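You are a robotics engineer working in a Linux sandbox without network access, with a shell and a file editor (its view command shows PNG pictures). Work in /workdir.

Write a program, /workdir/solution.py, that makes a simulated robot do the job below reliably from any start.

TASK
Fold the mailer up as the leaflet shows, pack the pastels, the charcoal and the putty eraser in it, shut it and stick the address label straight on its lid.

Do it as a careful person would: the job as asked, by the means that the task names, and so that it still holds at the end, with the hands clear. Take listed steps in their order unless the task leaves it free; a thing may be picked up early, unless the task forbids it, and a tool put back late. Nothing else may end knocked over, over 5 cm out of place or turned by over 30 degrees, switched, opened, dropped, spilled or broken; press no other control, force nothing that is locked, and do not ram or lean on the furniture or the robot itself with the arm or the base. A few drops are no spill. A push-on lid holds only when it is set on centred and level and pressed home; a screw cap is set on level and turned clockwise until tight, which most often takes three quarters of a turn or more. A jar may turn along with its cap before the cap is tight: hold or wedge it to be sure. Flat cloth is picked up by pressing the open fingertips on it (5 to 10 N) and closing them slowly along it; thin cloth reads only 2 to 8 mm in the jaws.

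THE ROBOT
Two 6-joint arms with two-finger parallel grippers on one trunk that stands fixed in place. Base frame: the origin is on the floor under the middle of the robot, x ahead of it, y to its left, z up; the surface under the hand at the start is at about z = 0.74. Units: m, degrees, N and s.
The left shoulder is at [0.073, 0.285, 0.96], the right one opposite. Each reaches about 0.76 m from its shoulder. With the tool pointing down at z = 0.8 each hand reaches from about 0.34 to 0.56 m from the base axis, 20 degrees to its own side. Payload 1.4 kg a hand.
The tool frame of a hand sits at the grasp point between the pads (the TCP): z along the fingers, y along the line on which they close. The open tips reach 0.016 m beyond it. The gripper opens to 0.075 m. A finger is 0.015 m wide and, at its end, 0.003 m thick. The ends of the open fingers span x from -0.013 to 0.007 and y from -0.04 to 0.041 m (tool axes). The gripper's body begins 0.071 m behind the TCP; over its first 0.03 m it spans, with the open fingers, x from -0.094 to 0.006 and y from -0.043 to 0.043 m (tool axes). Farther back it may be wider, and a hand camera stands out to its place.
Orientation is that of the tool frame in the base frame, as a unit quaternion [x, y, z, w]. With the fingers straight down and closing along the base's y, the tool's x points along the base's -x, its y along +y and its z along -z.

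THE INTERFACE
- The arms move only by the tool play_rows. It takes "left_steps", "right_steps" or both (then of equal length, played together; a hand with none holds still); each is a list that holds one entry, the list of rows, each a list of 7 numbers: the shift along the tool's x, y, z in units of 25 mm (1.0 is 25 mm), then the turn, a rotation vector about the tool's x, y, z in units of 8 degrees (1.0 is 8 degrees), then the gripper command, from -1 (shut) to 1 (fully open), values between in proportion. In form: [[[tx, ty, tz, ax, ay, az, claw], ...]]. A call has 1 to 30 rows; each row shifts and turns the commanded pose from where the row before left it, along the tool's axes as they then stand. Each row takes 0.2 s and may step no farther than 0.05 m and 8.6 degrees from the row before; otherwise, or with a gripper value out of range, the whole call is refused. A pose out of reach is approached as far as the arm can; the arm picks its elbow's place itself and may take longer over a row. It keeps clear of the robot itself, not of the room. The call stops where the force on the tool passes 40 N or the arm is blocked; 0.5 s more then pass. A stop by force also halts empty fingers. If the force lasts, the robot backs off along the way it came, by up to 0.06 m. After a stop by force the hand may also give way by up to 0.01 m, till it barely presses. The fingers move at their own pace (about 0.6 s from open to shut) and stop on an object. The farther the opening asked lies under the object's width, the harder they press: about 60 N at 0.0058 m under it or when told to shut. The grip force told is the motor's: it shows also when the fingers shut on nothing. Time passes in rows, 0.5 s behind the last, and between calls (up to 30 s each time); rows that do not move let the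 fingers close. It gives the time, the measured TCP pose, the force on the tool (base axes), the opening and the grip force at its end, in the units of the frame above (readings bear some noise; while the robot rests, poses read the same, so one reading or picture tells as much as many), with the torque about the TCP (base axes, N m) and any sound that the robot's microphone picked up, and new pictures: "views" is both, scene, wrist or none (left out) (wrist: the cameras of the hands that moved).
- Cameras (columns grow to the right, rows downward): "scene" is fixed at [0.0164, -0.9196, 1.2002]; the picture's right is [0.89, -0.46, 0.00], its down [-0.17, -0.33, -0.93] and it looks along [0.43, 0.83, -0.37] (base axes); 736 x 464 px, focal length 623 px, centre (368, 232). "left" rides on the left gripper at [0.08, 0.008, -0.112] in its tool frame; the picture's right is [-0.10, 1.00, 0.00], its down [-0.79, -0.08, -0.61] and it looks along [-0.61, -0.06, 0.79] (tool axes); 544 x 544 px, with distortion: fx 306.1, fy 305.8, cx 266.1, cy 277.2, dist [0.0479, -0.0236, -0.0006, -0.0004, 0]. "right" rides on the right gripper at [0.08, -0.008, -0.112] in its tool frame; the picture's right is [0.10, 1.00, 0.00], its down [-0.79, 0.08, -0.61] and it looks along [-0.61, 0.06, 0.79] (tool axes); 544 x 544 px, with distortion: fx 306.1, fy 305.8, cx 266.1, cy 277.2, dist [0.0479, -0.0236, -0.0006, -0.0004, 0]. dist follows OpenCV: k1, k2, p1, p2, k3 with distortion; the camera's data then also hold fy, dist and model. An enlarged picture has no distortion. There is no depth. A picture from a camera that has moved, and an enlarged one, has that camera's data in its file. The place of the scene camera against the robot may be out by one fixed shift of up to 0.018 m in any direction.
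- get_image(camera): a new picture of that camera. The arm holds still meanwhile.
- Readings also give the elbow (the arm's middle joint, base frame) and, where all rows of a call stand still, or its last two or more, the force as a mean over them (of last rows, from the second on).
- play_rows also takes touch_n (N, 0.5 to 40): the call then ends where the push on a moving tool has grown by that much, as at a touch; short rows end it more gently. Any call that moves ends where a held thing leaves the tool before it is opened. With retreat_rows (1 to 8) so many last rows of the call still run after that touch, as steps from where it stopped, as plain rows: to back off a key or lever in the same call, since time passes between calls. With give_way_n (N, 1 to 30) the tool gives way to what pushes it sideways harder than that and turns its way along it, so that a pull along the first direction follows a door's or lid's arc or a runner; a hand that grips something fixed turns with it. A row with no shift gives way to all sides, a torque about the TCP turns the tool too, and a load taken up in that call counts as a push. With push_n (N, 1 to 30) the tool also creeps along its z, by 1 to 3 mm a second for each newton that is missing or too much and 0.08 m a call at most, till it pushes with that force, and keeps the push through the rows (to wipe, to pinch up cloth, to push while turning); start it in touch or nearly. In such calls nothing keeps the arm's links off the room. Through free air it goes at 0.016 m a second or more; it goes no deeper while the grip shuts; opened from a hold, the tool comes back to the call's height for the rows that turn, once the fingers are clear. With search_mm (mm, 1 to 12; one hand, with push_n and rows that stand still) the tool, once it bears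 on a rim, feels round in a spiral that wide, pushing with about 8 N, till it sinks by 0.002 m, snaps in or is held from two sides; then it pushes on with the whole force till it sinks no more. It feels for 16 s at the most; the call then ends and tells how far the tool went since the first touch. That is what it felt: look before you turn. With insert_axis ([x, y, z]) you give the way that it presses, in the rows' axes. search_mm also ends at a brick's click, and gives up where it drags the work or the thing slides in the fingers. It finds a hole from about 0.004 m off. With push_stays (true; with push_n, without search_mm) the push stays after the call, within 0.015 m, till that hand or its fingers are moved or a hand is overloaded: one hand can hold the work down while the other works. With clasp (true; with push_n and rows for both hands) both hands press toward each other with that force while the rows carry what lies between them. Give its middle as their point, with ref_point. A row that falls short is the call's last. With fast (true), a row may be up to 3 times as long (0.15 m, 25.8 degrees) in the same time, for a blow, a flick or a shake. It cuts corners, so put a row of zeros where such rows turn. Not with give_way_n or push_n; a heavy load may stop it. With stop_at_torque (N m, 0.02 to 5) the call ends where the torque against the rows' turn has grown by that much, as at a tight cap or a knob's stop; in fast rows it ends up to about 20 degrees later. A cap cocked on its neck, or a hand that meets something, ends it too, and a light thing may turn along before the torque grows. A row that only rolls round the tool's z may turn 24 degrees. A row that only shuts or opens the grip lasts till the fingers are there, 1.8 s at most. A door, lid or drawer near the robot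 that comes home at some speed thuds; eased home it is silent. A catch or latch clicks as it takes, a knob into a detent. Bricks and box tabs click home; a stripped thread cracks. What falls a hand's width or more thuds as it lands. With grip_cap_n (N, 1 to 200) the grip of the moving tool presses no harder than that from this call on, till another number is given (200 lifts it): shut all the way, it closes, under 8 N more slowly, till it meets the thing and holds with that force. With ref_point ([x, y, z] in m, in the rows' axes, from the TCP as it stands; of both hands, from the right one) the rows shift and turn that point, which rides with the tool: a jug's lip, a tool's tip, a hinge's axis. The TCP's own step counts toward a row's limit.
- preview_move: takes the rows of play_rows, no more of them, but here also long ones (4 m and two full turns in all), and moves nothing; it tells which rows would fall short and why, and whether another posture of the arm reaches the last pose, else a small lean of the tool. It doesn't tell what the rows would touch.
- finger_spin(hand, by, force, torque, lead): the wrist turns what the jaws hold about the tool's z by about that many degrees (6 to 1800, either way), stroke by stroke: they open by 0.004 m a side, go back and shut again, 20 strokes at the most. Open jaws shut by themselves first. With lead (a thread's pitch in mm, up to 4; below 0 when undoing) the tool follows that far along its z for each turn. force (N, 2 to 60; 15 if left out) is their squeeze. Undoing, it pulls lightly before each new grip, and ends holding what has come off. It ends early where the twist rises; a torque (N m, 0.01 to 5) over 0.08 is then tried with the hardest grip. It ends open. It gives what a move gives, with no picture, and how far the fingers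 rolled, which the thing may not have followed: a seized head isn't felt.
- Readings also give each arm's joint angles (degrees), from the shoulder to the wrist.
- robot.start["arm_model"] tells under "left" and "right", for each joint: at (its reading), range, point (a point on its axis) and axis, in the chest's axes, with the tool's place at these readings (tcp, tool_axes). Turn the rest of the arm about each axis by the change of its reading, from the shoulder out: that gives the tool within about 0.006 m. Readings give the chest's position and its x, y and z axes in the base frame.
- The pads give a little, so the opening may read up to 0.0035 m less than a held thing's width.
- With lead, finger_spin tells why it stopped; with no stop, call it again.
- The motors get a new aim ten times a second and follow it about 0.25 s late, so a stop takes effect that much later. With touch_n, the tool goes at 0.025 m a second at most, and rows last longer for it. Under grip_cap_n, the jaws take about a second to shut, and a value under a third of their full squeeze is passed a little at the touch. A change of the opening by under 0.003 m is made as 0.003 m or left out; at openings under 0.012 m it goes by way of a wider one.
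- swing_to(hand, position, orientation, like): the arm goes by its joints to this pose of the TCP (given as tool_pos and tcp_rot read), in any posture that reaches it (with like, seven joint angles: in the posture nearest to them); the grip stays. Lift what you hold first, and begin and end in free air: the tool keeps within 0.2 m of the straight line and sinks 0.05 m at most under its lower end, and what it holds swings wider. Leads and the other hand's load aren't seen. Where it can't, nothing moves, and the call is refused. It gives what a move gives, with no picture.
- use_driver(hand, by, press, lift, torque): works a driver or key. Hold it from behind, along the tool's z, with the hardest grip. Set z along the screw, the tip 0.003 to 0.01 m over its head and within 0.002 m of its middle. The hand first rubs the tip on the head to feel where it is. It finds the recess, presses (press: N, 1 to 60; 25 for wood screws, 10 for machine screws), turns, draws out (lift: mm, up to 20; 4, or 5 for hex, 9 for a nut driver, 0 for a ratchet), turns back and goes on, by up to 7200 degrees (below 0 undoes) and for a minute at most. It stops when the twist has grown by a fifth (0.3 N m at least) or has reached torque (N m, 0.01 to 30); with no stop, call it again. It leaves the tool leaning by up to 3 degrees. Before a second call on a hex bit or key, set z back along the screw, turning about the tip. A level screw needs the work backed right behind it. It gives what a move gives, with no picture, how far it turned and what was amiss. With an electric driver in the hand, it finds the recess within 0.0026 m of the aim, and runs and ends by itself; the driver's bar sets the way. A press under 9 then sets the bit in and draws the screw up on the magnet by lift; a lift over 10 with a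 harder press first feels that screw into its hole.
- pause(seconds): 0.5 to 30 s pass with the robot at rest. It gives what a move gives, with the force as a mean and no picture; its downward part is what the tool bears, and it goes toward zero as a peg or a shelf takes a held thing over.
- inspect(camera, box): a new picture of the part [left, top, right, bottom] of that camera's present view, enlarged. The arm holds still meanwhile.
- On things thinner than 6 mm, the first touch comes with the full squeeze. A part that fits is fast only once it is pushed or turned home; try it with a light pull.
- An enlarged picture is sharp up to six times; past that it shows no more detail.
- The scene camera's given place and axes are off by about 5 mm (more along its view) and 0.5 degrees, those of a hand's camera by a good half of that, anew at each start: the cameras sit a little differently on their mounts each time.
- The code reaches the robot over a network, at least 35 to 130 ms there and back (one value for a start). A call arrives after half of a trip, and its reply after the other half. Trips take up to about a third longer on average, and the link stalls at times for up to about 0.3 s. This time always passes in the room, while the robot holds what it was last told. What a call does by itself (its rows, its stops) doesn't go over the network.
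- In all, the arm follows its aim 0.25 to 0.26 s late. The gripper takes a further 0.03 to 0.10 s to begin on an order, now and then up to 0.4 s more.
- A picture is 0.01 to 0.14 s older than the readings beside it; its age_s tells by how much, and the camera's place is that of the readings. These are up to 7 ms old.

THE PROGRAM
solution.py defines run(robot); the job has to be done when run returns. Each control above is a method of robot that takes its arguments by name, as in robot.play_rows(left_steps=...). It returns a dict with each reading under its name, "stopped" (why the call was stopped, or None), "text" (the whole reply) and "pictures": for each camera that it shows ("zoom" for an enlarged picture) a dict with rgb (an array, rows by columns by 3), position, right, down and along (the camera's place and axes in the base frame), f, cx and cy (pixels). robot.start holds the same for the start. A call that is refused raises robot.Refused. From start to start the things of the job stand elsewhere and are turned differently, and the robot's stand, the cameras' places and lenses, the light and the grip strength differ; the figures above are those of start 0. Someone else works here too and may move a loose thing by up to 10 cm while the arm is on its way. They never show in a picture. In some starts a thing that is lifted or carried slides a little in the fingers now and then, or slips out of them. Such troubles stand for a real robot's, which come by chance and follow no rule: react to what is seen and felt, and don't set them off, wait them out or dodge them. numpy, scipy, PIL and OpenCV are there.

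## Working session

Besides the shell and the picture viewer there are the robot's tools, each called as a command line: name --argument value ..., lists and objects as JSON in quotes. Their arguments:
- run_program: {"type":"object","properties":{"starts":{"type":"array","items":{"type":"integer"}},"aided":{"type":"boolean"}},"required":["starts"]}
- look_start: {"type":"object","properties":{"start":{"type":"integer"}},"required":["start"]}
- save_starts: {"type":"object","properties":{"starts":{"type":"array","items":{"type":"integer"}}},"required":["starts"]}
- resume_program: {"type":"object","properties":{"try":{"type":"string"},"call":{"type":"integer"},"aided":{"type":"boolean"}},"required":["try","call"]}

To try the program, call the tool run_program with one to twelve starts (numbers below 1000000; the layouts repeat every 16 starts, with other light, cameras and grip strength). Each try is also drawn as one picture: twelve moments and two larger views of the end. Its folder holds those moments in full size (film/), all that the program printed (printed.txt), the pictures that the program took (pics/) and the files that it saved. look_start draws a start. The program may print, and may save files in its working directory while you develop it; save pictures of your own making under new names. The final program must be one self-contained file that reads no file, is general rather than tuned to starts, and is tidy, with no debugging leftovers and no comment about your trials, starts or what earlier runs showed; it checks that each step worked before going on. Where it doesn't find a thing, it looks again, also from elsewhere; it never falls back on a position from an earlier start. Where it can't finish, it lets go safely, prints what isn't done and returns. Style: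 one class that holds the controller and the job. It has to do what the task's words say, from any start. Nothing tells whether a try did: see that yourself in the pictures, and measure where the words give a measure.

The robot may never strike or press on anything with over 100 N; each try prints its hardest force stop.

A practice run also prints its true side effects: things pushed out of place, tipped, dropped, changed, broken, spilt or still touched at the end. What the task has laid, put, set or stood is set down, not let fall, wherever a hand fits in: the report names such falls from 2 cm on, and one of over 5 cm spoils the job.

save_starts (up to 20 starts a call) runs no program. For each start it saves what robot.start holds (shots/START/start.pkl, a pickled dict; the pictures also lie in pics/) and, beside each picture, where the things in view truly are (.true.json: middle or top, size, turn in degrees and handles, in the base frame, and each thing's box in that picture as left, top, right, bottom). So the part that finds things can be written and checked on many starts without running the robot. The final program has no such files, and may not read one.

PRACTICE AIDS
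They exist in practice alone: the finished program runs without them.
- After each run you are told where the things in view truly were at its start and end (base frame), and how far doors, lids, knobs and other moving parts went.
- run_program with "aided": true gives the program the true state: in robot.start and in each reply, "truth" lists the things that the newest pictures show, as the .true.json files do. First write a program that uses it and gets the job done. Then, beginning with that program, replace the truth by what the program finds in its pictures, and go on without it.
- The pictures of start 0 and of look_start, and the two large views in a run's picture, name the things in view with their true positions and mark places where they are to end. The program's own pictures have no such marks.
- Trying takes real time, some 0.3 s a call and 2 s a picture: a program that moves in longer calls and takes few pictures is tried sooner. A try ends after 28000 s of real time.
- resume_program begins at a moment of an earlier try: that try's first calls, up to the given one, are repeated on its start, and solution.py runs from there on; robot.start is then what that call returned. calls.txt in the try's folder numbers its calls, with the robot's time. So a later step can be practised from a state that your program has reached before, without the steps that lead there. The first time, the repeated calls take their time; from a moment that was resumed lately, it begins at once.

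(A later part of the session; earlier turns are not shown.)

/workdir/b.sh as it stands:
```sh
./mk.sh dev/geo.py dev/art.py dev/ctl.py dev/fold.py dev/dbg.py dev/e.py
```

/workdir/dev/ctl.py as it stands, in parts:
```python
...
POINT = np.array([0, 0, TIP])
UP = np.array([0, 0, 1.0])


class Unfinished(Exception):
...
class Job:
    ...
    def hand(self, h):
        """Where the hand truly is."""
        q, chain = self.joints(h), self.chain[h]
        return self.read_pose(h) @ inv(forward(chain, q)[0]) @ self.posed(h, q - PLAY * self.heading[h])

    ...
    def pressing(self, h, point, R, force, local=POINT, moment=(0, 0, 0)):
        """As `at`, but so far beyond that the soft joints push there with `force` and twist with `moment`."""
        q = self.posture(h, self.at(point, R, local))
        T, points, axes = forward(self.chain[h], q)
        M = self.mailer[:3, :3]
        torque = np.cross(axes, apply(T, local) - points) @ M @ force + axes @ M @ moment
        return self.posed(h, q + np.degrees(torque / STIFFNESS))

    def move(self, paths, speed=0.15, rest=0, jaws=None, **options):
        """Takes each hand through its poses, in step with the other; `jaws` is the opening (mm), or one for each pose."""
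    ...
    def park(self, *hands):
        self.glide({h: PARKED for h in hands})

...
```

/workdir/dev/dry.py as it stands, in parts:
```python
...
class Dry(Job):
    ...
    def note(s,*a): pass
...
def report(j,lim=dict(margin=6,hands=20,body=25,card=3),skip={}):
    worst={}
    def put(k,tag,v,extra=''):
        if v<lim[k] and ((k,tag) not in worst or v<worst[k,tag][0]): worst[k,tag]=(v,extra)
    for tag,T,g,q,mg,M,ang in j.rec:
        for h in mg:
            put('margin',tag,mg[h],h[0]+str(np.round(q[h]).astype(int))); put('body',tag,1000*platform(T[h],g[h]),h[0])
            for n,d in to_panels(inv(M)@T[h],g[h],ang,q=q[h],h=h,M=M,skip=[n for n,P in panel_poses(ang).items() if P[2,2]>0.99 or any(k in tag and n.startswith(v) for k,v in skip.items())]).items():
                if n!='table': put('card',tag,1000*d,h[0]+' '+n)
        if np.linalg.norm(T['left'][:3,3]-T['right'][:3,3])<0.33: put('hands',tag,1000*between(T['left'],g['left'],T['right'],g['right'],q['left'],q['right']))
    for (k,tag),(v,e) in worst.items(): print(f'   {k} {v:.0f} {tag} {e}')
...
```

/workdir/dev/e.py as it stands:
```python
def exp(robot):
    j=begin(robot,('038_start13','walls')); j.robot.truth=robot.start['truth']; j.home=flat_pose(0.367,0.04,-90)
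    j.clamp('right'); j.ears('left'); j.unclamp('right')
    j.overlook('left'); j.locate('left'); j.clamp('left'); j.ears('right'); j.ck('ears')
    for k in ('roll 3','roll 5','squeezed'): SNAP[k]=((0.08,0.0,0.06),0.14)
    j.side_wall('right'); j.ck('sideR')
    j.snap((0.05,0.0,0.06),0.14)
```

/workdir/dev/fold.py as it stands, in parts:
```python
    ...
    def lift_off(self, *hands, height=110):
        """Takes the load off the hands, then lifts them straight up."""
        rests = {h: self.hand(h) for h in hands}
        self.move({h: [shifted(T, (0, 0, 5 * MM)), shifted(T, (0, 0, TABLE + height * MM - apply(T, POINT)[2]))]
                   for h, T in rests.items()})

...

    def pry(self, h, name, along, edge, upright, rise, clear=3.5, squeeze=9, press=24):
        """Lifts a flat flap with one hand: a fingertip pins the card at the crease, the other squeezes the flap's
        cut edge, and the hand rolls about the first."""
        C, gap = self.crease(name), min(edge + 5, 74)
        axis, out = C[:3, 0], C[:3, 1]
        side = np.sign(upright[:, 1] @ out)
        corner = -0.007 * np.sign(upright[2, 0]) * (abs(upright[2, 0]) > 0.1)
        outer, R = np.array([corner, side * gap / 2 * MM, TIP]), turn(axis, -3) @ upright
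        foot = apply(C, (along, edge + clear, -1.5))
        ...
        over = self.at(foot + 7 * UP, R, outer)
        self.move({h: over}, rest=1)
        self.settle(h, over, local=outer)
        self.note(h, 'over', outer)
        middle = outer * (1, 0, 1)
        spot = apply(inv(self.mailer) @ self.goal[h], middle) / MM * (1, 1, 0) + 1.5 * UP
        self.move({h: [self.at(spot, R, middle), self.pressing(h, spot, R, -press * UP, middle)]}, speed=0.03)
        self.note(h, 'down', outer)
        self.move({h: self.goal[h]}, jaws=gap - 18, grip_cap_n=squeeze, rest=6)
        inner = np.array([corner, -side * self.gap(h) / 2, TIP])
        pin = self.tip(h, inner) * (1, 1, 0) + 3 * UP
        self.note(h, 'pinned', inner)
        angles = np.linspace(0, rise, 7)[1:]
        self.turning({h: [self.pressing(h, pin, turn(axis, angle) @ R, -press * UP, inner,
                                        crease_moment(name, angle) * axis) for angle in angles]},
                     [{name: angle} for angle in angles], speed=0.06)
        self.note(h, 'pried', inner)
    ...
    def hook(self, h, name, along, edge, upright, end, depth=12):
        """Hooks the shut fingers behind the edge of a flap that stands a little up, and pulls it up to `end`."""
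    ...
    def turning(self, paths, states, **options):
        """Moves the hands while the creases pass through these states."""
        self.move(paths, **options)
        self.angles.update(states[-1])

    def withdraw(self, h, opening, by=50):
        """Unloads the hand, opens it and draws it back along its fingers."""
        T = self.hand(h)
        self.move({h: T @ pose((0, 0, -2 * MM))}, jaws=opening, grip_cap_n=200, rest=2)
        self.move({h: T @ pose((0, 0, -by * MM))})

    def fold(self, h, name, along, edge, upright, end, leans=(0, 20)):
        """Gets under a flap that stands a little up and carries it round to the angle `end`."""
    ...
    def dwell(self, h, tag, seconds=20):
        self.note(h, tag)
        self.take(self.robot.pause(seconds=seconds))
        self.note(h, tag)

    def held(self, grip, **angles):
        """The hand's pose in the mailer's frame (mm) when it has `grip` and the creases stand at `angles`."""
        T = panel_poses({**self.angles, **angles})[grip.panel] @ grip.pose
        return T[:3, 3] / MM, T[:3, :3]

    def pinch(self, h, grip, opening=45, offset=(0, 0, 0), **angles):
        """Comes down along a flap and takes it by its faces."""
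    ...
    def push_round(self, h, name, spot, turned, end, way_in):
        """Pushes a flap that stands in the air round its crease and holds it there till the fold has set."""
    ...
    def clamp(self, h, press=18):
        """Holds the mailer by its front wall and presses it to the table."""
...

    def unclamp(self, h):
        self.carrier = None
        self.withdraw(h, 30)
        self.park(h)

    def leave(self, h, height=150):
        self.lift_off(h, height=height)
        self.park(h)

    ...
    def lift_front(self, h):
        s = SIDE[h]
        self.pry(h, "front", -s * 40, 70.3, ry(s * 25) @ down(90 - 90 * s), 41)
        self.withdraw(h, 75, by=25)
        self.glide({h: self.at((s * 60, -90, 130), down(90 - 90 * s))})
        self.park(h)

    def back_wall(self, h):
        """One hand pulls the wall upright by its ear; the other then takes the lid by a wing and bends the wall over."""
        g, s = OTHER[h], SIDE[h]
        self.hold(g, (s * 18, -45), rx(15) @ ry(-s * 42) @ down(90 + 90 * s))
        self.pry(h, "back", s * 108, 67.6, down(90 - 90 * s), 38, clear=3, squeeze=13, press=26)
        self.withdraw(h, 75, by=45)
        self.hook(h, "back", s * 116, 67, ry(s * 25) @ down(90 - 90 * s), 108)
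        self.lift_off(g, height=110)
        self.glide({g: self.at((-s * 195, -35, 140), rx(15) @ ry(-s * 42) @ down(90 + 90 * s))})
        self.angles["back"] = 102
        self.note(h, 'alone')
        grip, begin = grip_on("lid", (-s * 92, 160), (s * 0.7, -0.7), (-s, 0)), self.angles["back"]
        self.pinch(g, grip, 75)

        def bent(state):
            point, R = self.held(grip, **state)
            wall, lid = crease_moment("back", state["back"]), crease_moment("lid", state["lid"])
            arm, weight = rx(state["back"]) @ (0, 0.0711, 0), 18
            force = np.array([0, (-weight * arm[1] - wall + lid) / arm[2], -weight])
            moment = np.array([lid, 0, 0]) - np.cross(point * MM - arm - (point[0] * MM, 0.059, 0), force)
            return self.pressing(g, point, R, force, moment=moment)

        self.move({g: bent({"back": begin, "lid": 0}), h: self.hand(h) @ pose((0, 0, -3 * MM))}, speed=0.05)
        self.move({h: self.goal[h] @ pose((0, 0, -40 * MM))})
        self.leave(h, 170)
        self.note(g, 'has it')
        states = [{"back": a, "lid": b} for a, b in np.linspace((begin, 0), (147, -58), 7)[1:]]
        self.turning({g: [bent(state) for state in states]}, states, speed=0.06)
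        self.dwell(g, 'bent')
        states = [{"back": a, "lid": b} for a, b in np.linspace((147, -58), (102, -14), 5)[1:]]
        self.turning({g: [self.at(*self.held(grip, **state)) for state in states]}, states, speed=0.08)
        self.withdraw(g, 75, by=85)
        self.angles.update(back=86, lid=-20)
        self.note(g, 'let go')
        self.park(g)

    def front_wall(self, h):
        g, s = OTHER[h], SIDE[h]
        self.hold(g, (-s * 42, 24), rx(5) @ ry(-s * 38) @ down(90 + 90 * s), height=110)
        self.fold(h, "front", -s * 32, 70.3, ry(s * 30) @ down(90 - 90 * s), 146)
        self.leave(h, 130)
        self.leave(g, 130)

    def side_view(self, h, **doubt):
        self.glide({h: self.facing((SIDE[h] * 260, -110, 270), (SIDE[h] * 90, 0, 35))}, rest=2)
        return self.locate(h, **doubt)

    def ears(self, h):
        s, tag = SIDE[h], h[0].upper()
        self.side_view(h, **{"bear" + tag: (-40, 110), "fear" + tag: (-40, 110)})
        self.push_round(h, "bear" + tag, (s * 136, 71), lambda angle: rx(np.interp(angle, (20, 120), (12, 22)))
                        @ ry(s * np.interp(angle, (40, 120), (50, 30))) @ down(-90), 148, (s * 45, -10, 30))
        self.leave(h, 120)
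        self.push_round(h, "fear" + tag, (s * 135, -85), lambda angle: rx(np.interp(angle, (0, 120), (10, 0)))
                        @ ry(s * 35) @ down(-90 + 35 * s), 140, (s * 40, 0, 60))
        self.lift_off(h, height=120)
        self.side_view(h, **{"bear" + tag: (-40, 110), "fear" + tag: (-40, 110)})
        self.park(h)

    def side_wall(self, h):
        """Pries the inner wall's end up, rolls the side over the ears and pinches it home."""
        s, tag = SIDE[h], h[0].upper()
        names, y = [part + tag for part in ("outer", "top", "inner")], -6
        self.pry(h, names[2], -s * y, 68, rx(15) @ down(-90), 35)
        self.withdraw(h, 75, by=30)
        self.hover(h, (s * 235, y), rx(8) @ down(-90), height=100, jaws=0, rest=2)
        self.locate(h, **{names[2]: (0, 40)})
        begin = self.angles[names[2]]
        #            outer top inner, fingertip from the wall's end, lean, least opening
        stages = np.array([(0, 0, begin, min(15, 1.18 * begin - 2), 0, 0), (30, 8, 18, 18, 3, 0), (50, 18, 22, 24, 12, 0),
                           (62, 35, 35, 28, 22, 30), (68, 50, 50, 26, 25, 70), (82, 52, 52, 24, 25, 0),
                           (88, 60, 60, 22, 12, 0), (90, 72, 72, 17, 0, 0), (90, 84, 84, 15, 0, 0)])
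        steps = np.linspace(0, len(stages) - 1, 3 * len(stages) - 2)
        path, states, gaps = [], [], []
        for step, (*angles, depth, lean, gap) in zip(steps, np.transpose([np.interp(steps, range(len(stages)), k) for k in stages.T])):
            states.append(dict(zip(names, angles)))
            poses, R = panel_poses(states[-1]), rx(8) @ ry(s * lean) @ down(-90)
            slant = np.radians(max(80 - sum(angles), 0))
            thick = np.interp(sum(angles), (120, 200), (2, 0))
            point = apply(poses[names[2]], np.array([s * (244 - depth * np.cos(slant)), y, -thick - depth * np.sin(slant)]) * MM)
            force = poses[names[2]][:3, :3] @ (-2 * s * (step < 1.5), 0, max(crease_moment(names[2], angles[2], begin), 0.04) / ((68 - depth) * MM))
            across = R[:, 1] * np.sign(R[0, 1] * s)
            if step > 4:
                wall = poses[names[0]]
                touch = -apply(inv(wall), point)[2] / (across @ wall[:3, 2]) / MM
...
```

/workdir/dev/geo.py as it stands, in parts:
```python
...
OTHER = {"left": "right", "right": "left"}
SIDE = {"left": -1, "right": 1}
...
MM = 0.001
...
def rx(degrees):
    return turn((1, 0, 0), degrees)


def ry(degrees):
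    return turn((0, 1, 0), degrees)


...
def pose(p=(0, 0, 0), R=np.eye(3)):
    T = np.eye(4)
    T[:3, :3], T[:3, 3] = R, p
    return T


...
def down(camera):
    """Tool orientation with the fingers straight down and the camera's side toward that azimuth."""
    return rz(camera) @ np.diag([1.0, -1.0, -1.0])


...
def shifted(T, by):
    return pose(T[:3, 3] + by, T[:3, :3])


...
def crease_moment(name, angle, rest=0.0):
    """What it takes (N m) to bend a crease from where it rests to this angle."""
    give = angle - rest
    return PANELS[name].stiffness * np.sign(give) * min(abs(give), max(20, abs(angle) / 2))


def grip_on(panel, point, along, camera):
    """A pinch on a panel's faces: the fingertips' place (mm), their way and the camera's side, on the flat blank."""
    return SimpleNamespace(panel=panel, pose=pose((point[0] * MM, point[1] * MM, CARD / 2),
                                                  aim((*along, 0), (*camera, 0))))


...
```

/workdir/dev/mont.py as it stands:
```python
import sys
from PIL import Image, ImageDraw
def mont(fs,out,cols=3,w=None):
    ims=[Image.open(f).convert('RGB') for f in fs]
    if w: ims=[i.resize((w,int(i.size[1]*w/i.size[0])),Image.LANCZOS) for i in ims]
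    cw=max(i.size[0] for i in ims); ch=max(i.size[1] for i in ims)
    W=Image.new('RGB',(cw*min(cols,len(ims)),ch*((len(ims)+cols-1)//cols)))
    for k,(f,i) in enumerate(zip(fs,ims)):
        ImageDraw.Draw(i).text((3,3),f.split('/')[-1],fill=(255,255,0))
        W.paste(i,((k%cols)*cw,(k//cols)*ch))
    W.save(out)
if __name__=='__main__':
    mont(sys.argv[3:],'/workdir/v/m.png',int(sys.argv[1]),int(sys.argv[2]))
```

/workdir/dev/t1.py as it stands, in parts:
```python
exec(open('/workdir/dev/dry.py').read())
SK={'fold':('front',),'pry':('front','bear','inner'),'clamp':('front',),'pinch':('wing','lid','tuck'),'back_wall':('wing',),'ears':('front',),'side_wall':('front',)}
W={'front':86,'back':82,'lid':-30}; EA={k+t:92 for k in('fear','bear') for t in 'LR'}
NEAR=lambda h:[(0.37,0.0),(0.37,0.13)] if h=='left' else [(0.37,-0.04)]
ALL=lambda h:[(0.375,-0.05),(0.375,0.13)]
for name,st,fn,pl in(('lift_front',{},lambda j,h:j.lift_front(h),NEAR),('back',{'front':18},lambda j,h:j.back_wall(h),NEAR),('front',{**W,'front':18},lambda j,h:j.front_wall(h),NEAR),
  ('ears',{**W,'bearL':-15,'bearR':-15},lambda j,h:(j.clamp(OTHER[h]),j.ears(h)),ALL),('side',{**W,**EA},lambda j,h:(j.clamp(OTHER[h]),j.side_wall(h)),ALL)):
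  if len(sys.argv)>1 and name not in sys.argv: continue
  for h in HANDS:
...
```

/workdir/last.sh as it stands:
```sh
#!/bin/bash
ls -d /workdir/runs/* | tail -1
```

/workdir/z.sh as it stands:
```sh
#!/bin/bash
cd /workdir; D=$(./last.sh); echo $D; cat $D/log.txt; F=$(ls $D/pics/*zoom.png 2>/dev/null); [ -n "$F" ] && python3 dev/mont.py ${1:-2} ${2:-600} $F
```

```bash
cd /workdir && ./z.sh 4 330
```

```text
/workdir/runs/040_start13
123 astride r p 47.8,-63.9,48.8 d -3,-0,-2 F 4,-3,1 g45 M(0.396,0.043,0.741,-98.0,t0) 
124 pinched r p 45.4,-60.1,49.1 d -0,0,-2 F 4,-3,1 g3 M(0.399,0.045,0.742,-98.0,t0) back=80 front=89
126 clamped r p 47.3,-52.8,45.8 d 19,-19,-12 F 1,1,20 g3 M(0.376,0.045,0.742,-90.0,t0) back=79 front=86 lid=-30
128 SEE l 0.89/329 mv -4.3,13.9,-0.9 err 1,5,-1 fearL=-1 bearL=-13
130 behind l p -132.3,92.9,11.0 d 3,3,-4 F 1,-5,3 g0 M(0.376,0.044,0.742,-90.0,t0) back=78 topL=1
131 miss -10 l p -60.9,44.9,27.5 d 3,9,1 F -2,-4,3 g0 back=69 bearL=154
131 bent l p -60.9,44.9,27.5 d 3,9,1 F -2,-4,3 g0 
132 bent l p -60.8,46.7,28.1 d 3,7,0 F -1,-0,1 g0 bearL=156
134 let go l p -145.4,16.5,54.0 d 1,-4,2 F 0,-1,-2 g0 bearL=94
138 behind l p -136.8,-93.0,27.3 d 2,3,-2 F -1,2,1 g0 
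139 miss -13 l p -64.1,-45.1,33.1 d 5,-5,2 F 0,3,0 g0 fearL=162
139 bent l p -64.1,-45.1,33.1 d 5,-5,2 F 0,3,0 g0 
140 bent l p -63.2,-47.5,33.1 d 4,-3,2 F -1,4,-2 g0 fearL=167
142 let go l p -146.0,-27.8,68.9 d 1,-1,2 F 0,1,-2 g0 fearL=101
145 SEE l 0.91/313 mv -0.4,-3.4,0.1 err -0,1,-1 fearL=100 bearL=94 front=83(86)
151 SEE l 0.91/516 mv -1.4,3.5,0.1 err -2,6,-1 
153 astride l p -46.7,-68.5,48.2 d 2,4,-1 F -0,-0,3 g45 M(0.375,0.044,0.741,-90.0,t0) front=83
154 pinched l p -45.6,-62.9,47.6 d 1,3,-0 F -2,-4,4 g3 M(0.373,0.042,0.741,-90.0,t0) front=89 lid=-31
156 clamped l p -49.7,-61.7,45.7 d -11,-5,-8 F -1,-2,18 g3 M(0.361,0.038,0.742,-90.0,t0) front=88
158 SEE r 0.93/264 mv 2.4,-1.8,-0.6 err 0,4,-1 bearR=-14 fearR=-1
160 behind r p 128.7,96.4,1.9 d -1,4,-3 F 0,-4,3 g0 bearR=-13
161 miss -11 r p 59.8,51.2,28.6 d -2,6,3 F 3,-3,2 g0 back=63 bearR=154
161 bent r p 59.8,51.2,28.6 d -2,6,3 F 3,-3,2 g0 
162 bent r p 59.7,52.2,28.7 d -2,5,3 F 1,-2,3 g0 back=62
164 let go r p 144.9,24.7,57.8 d -1,-8,4 F -1,3,-2 g0 bearR=92
168 behind r p 136.1,-87.8,26.8 d -1,2,-0 F -1,1,3 g0 
169 miss -10 r p 61.8,-38.2,32.3 d -2,-10,2 F 0,3,-0 g0 fearR=155
169 bent r p 61.8,-38.2,32.3 d -2,-10,2 F 0,3,-0 g0 
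170 bent r p 61.6,-38.7,32.4 d -2,-10,2 F -1,3,-1 g0 
172 let go r p 146.4,-23.2,66.7 d -1,-5,3 F -1,2,-1 g0 fearR=93
175 SEE r 0.91/304 mv 0.9,-0.8,0.2 err 1,4,-0 bearR=93 fearR=94
CK ears call 176 t 490.5
179 SEE r 0.90/124 mv -0.7,1.2,0.2 err 0,5,-0 
182 over r p 247.0,-5.5,6.7 d -3,-1,1 F 1,-3,1 g73 
183 down r p 249.0,-9.6,-3.6 d 6,-12,-5 F 1,0,18 g73 
184 pinned r p 176.6,-9.7,-1.4 d 6,-12,-7 F 1,-2,21 g71 
185 pried r p 169.2,-9.8,-4.8 d -12,-2,-10 F 0,-0,18 g54 
185 held r p 199.3,-2.6,14.2 d -10,-4,-11 F 0,-0,18 g54 
186 held r p 199.4,-3.0,14.5 d -11,-3,-11 F 1,-1,19 g54 
190 SEE r 0.94/198 mv 0.3,-2.0,0.1 err 1,3,0 innerR=-0
191 behind r p 254.1,-10.1,0.8 d -3,4,-1 F 0,-0,2 g0 
192 roll 0 r p 221.1,-2.9,52.7 d -4,-2,4 F 1,1,-2 g0 
193 roll 1 r p 161.6,-1.1,98.2 d -4,-4,4 F -0,1,-2 g0 
194 roll 2 r p 119.9,-6.9,106.1 d -6,1,2 F -0,1,1 g20 
195 roll 3 r p 92.8,-8.5,88.7 d -3,2,0 F 1,1,1 g56 
196 snap 
197 roll 4 r p 70.0,-6.8,76.1 d -4,1,0 F 1,-4,1 g49 
198 roll 5 r p 52.8,-6.1,61.5 d -0,0,-1 F 3,-4,1 g49 
199 snap 
200 roll 6 r p 48.1,-4.0,42.3 d 3,-1,-1 F 3,-4,1 g43 fearR=94
201 roll 7 r p 65.9,-5.7,26.1 d -1,1,-1 F 0,-1,2 g27 
202 roll 8 r p 71.4,-8.2,21.9 d 0,3,0 F -1,2,0 g21 
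203 squeezed r p 92.7,-6.7,20.1 d 2,1,-0 F -0,-1,4 g2 fearR=90
204 snap 
206 let go r p 91.8,-13.3,92.4 d 1,-5,7 F -0,0,-2 g30 
208 SEE r 0.71/269 mv -2.3,1.0,-0.8 err -1,4,-1 topR=90(-0) bearL=98(94)
CK sideR call 209 t 547.5
210 snap 
```

```bash
cd /workdir
python3 - <<'E'
s=open('dev/fold.py').read()
s=s.replace("upright, rise, clear=3.5, squeeze=9, press=24)","upright, rise, clear=3.0, squeeze=12, press=26, shove=8)")
s=s.replace("self.move({h: self.goal[h]}, jaws=gap - 18, grip_cap_n=squeeze, rest=6)","self.move({h: self.pressing(h, spot, R, -press * UP - shove * out, middle)}, jaws=gap - 18, grip_cap_n=squeeze, rest=6)")
s=s.replace("down(90 - 90 * s), 41)","down(90 - 90 * s), 41, squeeze=9, shove=0)").replace("down(90 - 90 * s), 146)","down(90 - 90 * s), 153)")
old=s[s.index("    def back_wall"):s.index("    def front_wall")]
new='''    def back_wall(self, h):
        """One hand pulls the wall upright by its ear; the other then takes the lid by a wing and bends the wall over."""
        g, s = OTHER[h], SIDE[h]
        self.pry(h, "back", s * 108, 67.6, down(90 - 90 * s), 38)
        self.withdraw(h, 75, by=45)
        self.hook(h, "back", s * 116, 67, ry(s * 25) @ down(90 - 90 * s), 104)
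        self.unclamp(g, park=False)
        self.angles["back"] = begin = 98
        self.note(h, 'alone')
        self.pinch(g, LID_GRIP[g], 75)
        self.move({g: self.propping(g, begin, 0, 50, 12), h: self.hand(h) @ pose((0, 0, -3 * MM))}, speed=0.05)
        self.move({h: self.goal[h] @ pose((0, 0, -40 * MM))})
        self.leave(h, 170)
        self.note(g, 'has it')
        states = np.linspace((begin, 0), (139, -30), 6)[1:]
        self.turning({g: [self.propping(g, a, b, 0.55 * a, 14) for a, b in states]},
                     [{"back": a, "lid": b} for a, b in states], speed=0.06)
        self.dwell(g, 'bent')
        states = np.linspace((139, -30), (88, -8), 6)[1:]
        self.turning({g: [self.propping(g, a, b, 84, 10) for a, b in states]},
                     [{"back": a, "lid": b} for a, b in states], speed=0.06, rest=2)
        self.note(g, 'propped')

    def propping(self, h, back, lid, rest, weight):
        """The pose in which a hand that pinches the lid holds the back wall at an angle and presses it to the table."""
        point, R = self.held(LID_GRIP[h], back=back, lid=lid)
        wall, hinge = crease_moment("back", back, rest), crease_moment("lid", lid)
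        arm = rx(back) @ (0, 0.0711, 0)
        force = np.array([0, (-weight * arm[1] - wall + hinge) / arm[2], -weight])
        moment = np.array([hinge, 0, 0]) - np.cross(point * MM - arm - (point[0] * MM, 0.059, 0), force)
        return self.pressing(h, point, R, force, moment=moment)

    def true_up(self, h, **doubt):
        """Looks at the back wall, which the other hand holds, and has that hand set it upright."""
        g = OTHER[h]
        for _ in range(4):
            self.side_view(h, back=(50, 115), lid=(-40, 30), **doubt)
            miss = self.angles["back"] - 88.5
            if abs(miss) < 2.5:
                break
            self.move({g: shifted(self.goal[g], self.mailer[:3, 1] * np.clip(miss, -12, 12) * MM)}, speed=0.04)

'''
s=s.replace(old,new)
old=s[s.index("    def ears(self"):s.index("    def side_wall")]
new='''    def front_ear(self, h):
        s, name = SIDE[h], "fear" + h[0].upper()
        self.side_view(h, **{name: (-50, 110)})
        self.push_round(h, name, (s * 135, -85), lambda angle: rx(np.interp(angle, (0, 120), (10, 0)))
                        @ ry(s * 35) @ down(-90 + 35 * s), 143, (s * 40, 0, 60))
        self.lift_off(h, height=120)
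        self.side_view(h, **{name: (-50, 110)})
        self.park(h)

    def back_ear(self, h):
        s, name = SIDE[h], "bear" + h[0].upper()
        self.true_up(h, **{name: (-50, 110)})
        self.push_round(h, name, (s * 136, 76), lambda angle: rx(np.interp(angle, (20, 120), (12, 28)))
                        @ ry(s * np.interp(angle, (40, 120), (50, 30))) @ down(-90), 146, (s * 45, -10, 30))
        self.lift_off(h, height=120)
        self.true_up(h, **{name: (-50, 110)})
        self.park(h)

'''
s=s.replace(old,new)
s=s.replace('''    def unclamp(self, h):
        self.carrier = None
        self.withdraw(h, 30)
        self.park(h)
''','''    def unclamp(self, h, park=True):
        self.carrier = None
        self.withdraw(h, 40, by=60)
        if park:
            self.park(h)
''')
s=s.replace('''"top", "inner")], -6''','''"top", "inner")], -8''').replace("rx(8) @ ry(s * lean)","rx(20) @ ry(s * lean)").replace("(s * 235, y), rx(8)","(s * 235, y), rx(20)").replace("68, rx(15) @ down(-90), 35)","68, rx(20) @ down(-90), 35)")
open('dev/fold.py','w').write(s)
s=open('dev/ctl.py').read()
s=s.replace("UP = np.array([0, 0, 1.0])\n",'''UP = np.array([0, 0, 1.0])
LID_GRIP = {h: grip_on("lid", (s * 92, 160), (-s * 0.7, -0.7), (s, 0)) for h, s in SIDE.items()}
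''')
open('dev/ctl.py','w').write(s)
s=open('dev/t1.py').read()
a=s.index("for name,st,fn,pl in"); b=s.index("  if len(sys.argv)>1")
s=s[:a]+'''FE={'front':88,'fearL':100,'fearR':100}
def lidgrip(j,h): j.pinch(h,LID_GRIP[h],75); j.move({h:j.propping(h,88,-8,84,10)}); j.angles.update(back=88,lid=-8)
for name,st,fn,pl in(('lift_front',{},lambda j,h:j.lift_front(h),NEAR),('front',{'front':18},lambda j,h:j.front_wall(h),NEAR),
  ('fear',{'front':92,'fearL':-20,'fearR':-20},lambda j,h:(j.clamp(OTHER[h]),j.front_ear(h)),ALL),
  ('back',FE,lambda j,h:(j.clamp(OTHER[h]),j.back_wall(h)),NEAR),
  ('bear',{**FE,'back':85,'bearL':-5,'bearR':-5},lambda j,h:(lidgrip(j,OTHER[h]),j.back_ear(h)),ALL),
  ('side',{**FE,'back':85,'bearL':90,'bearR':90},lambda j,h:(lidgrip(j,OTHER[h]),j.side_wall(h)),ALL)):
'''+s[b:]
s=s.replace("'side_wall':('front',)}","'side_wall':('inner','outer'),'lidgrip':('wing',)}").replace("'ears':('front',),","").replace("'back_wall':('wing',),","")
open('dev/t1.py','w').write(s)
s=open('dev/dry.py').read()
s=s.replace("if n!='table': put(","if n!='table' and not (d<0 and g[h]<0.004 and h in held.get(n[:5],())): put(").replace("        for h in mg:\n","        held={}\n        for h in mg:\n")
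open('dev/dry.py','w').write(s)
E
python3 dev/t1.py front fear back bear side
```

```text
== front left
(0.37, 0.0)
(0.37, 0.13)
== front right
(0.37, -0.04)
== fear left
(0.375, -0.05)
   body 18 push_round:424<front_ear l
(0.375, 0.13)
   body 18 push_round:424<front_ear l
== fear right
(0.375, -0.05)
   body 18 push_round:424<front_ear r
(0.375, 0.13)
   body 18 push_round:424<front_ear r
== back left
(0.37, 0.0)Traceback (most recent call last):
  File "/workdir/dev/t1.py", line 17, in <module>
    j=trial(f,pl(h),skip=SK,lim=dict(margin=5,hands=15,body=20,card=-2))
  File "<string>", line 55, in trial
  File "/workdir/dev/t1.py", line 16, in f
    def f(j): j.angles.update(st); fn(j,h)
                                   ~~^^^^^
  File "/workdir/dev/t1.py", line 10, in <lambda>
    ('back',FE,lambda j,h:(j.clamp(OTHER[h]),j.back_wall(h)),NEAR),
                                             ~~~~~~~~~~~^^^
  File "<string>", line 479, in back_wall
  File "<string>", line 350, in hook
  File "<string>", line 267, in toward_pin
AttributeError: 'Dry' object has no attribute 'pin'
```

```bash
cd /workdir && ls && wc -l dev/*.py && cat b.sh z.sh
```

```text
__pycache__
b.sh
dev
last.sh
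mk.sh
pics
runs
shots
solution.py
start0
v
z.sh
   117 dev/art.py
    17 dev/cal1.py
    30 dev/cal2.py
    24 dev/cal3.py
    45 dev/cal4.py
    41 dev/caldes.py
   237 dev/ctl.py
    83 dev/dbg.py
    59 dev/dry.py
     7 dev/e.py
   351 dev/fold.py
   448 dev/geo.py
    30 dev/geo1.py
    49 dev/geo2.py
    19 dev/hv.py
    29 dev/lay.py
    71 dev/lib0.py
    13 dev/mont.py
    20 dev/roll1.py
    82 dev/sim.py
    21 dev/t1.py
     5 dev/t2.py
   127 dev/vis0.py
    20 dev/vt.py
  1945 total
./mk.sh dev/geo.py dev/art.py dev/ctl.py dev/fold.py dev/dbg.py dev/e.py
#!/bin/bash
cd /workdir; D=$(./last.sh); echo $D; cat $D/log.txt; F=$(ls $D/pics/*zoom.png 2>/dev/null); [ -n "$F" ] && python3 dev/mont.py ${1:-2} ${2:-600} $F
```

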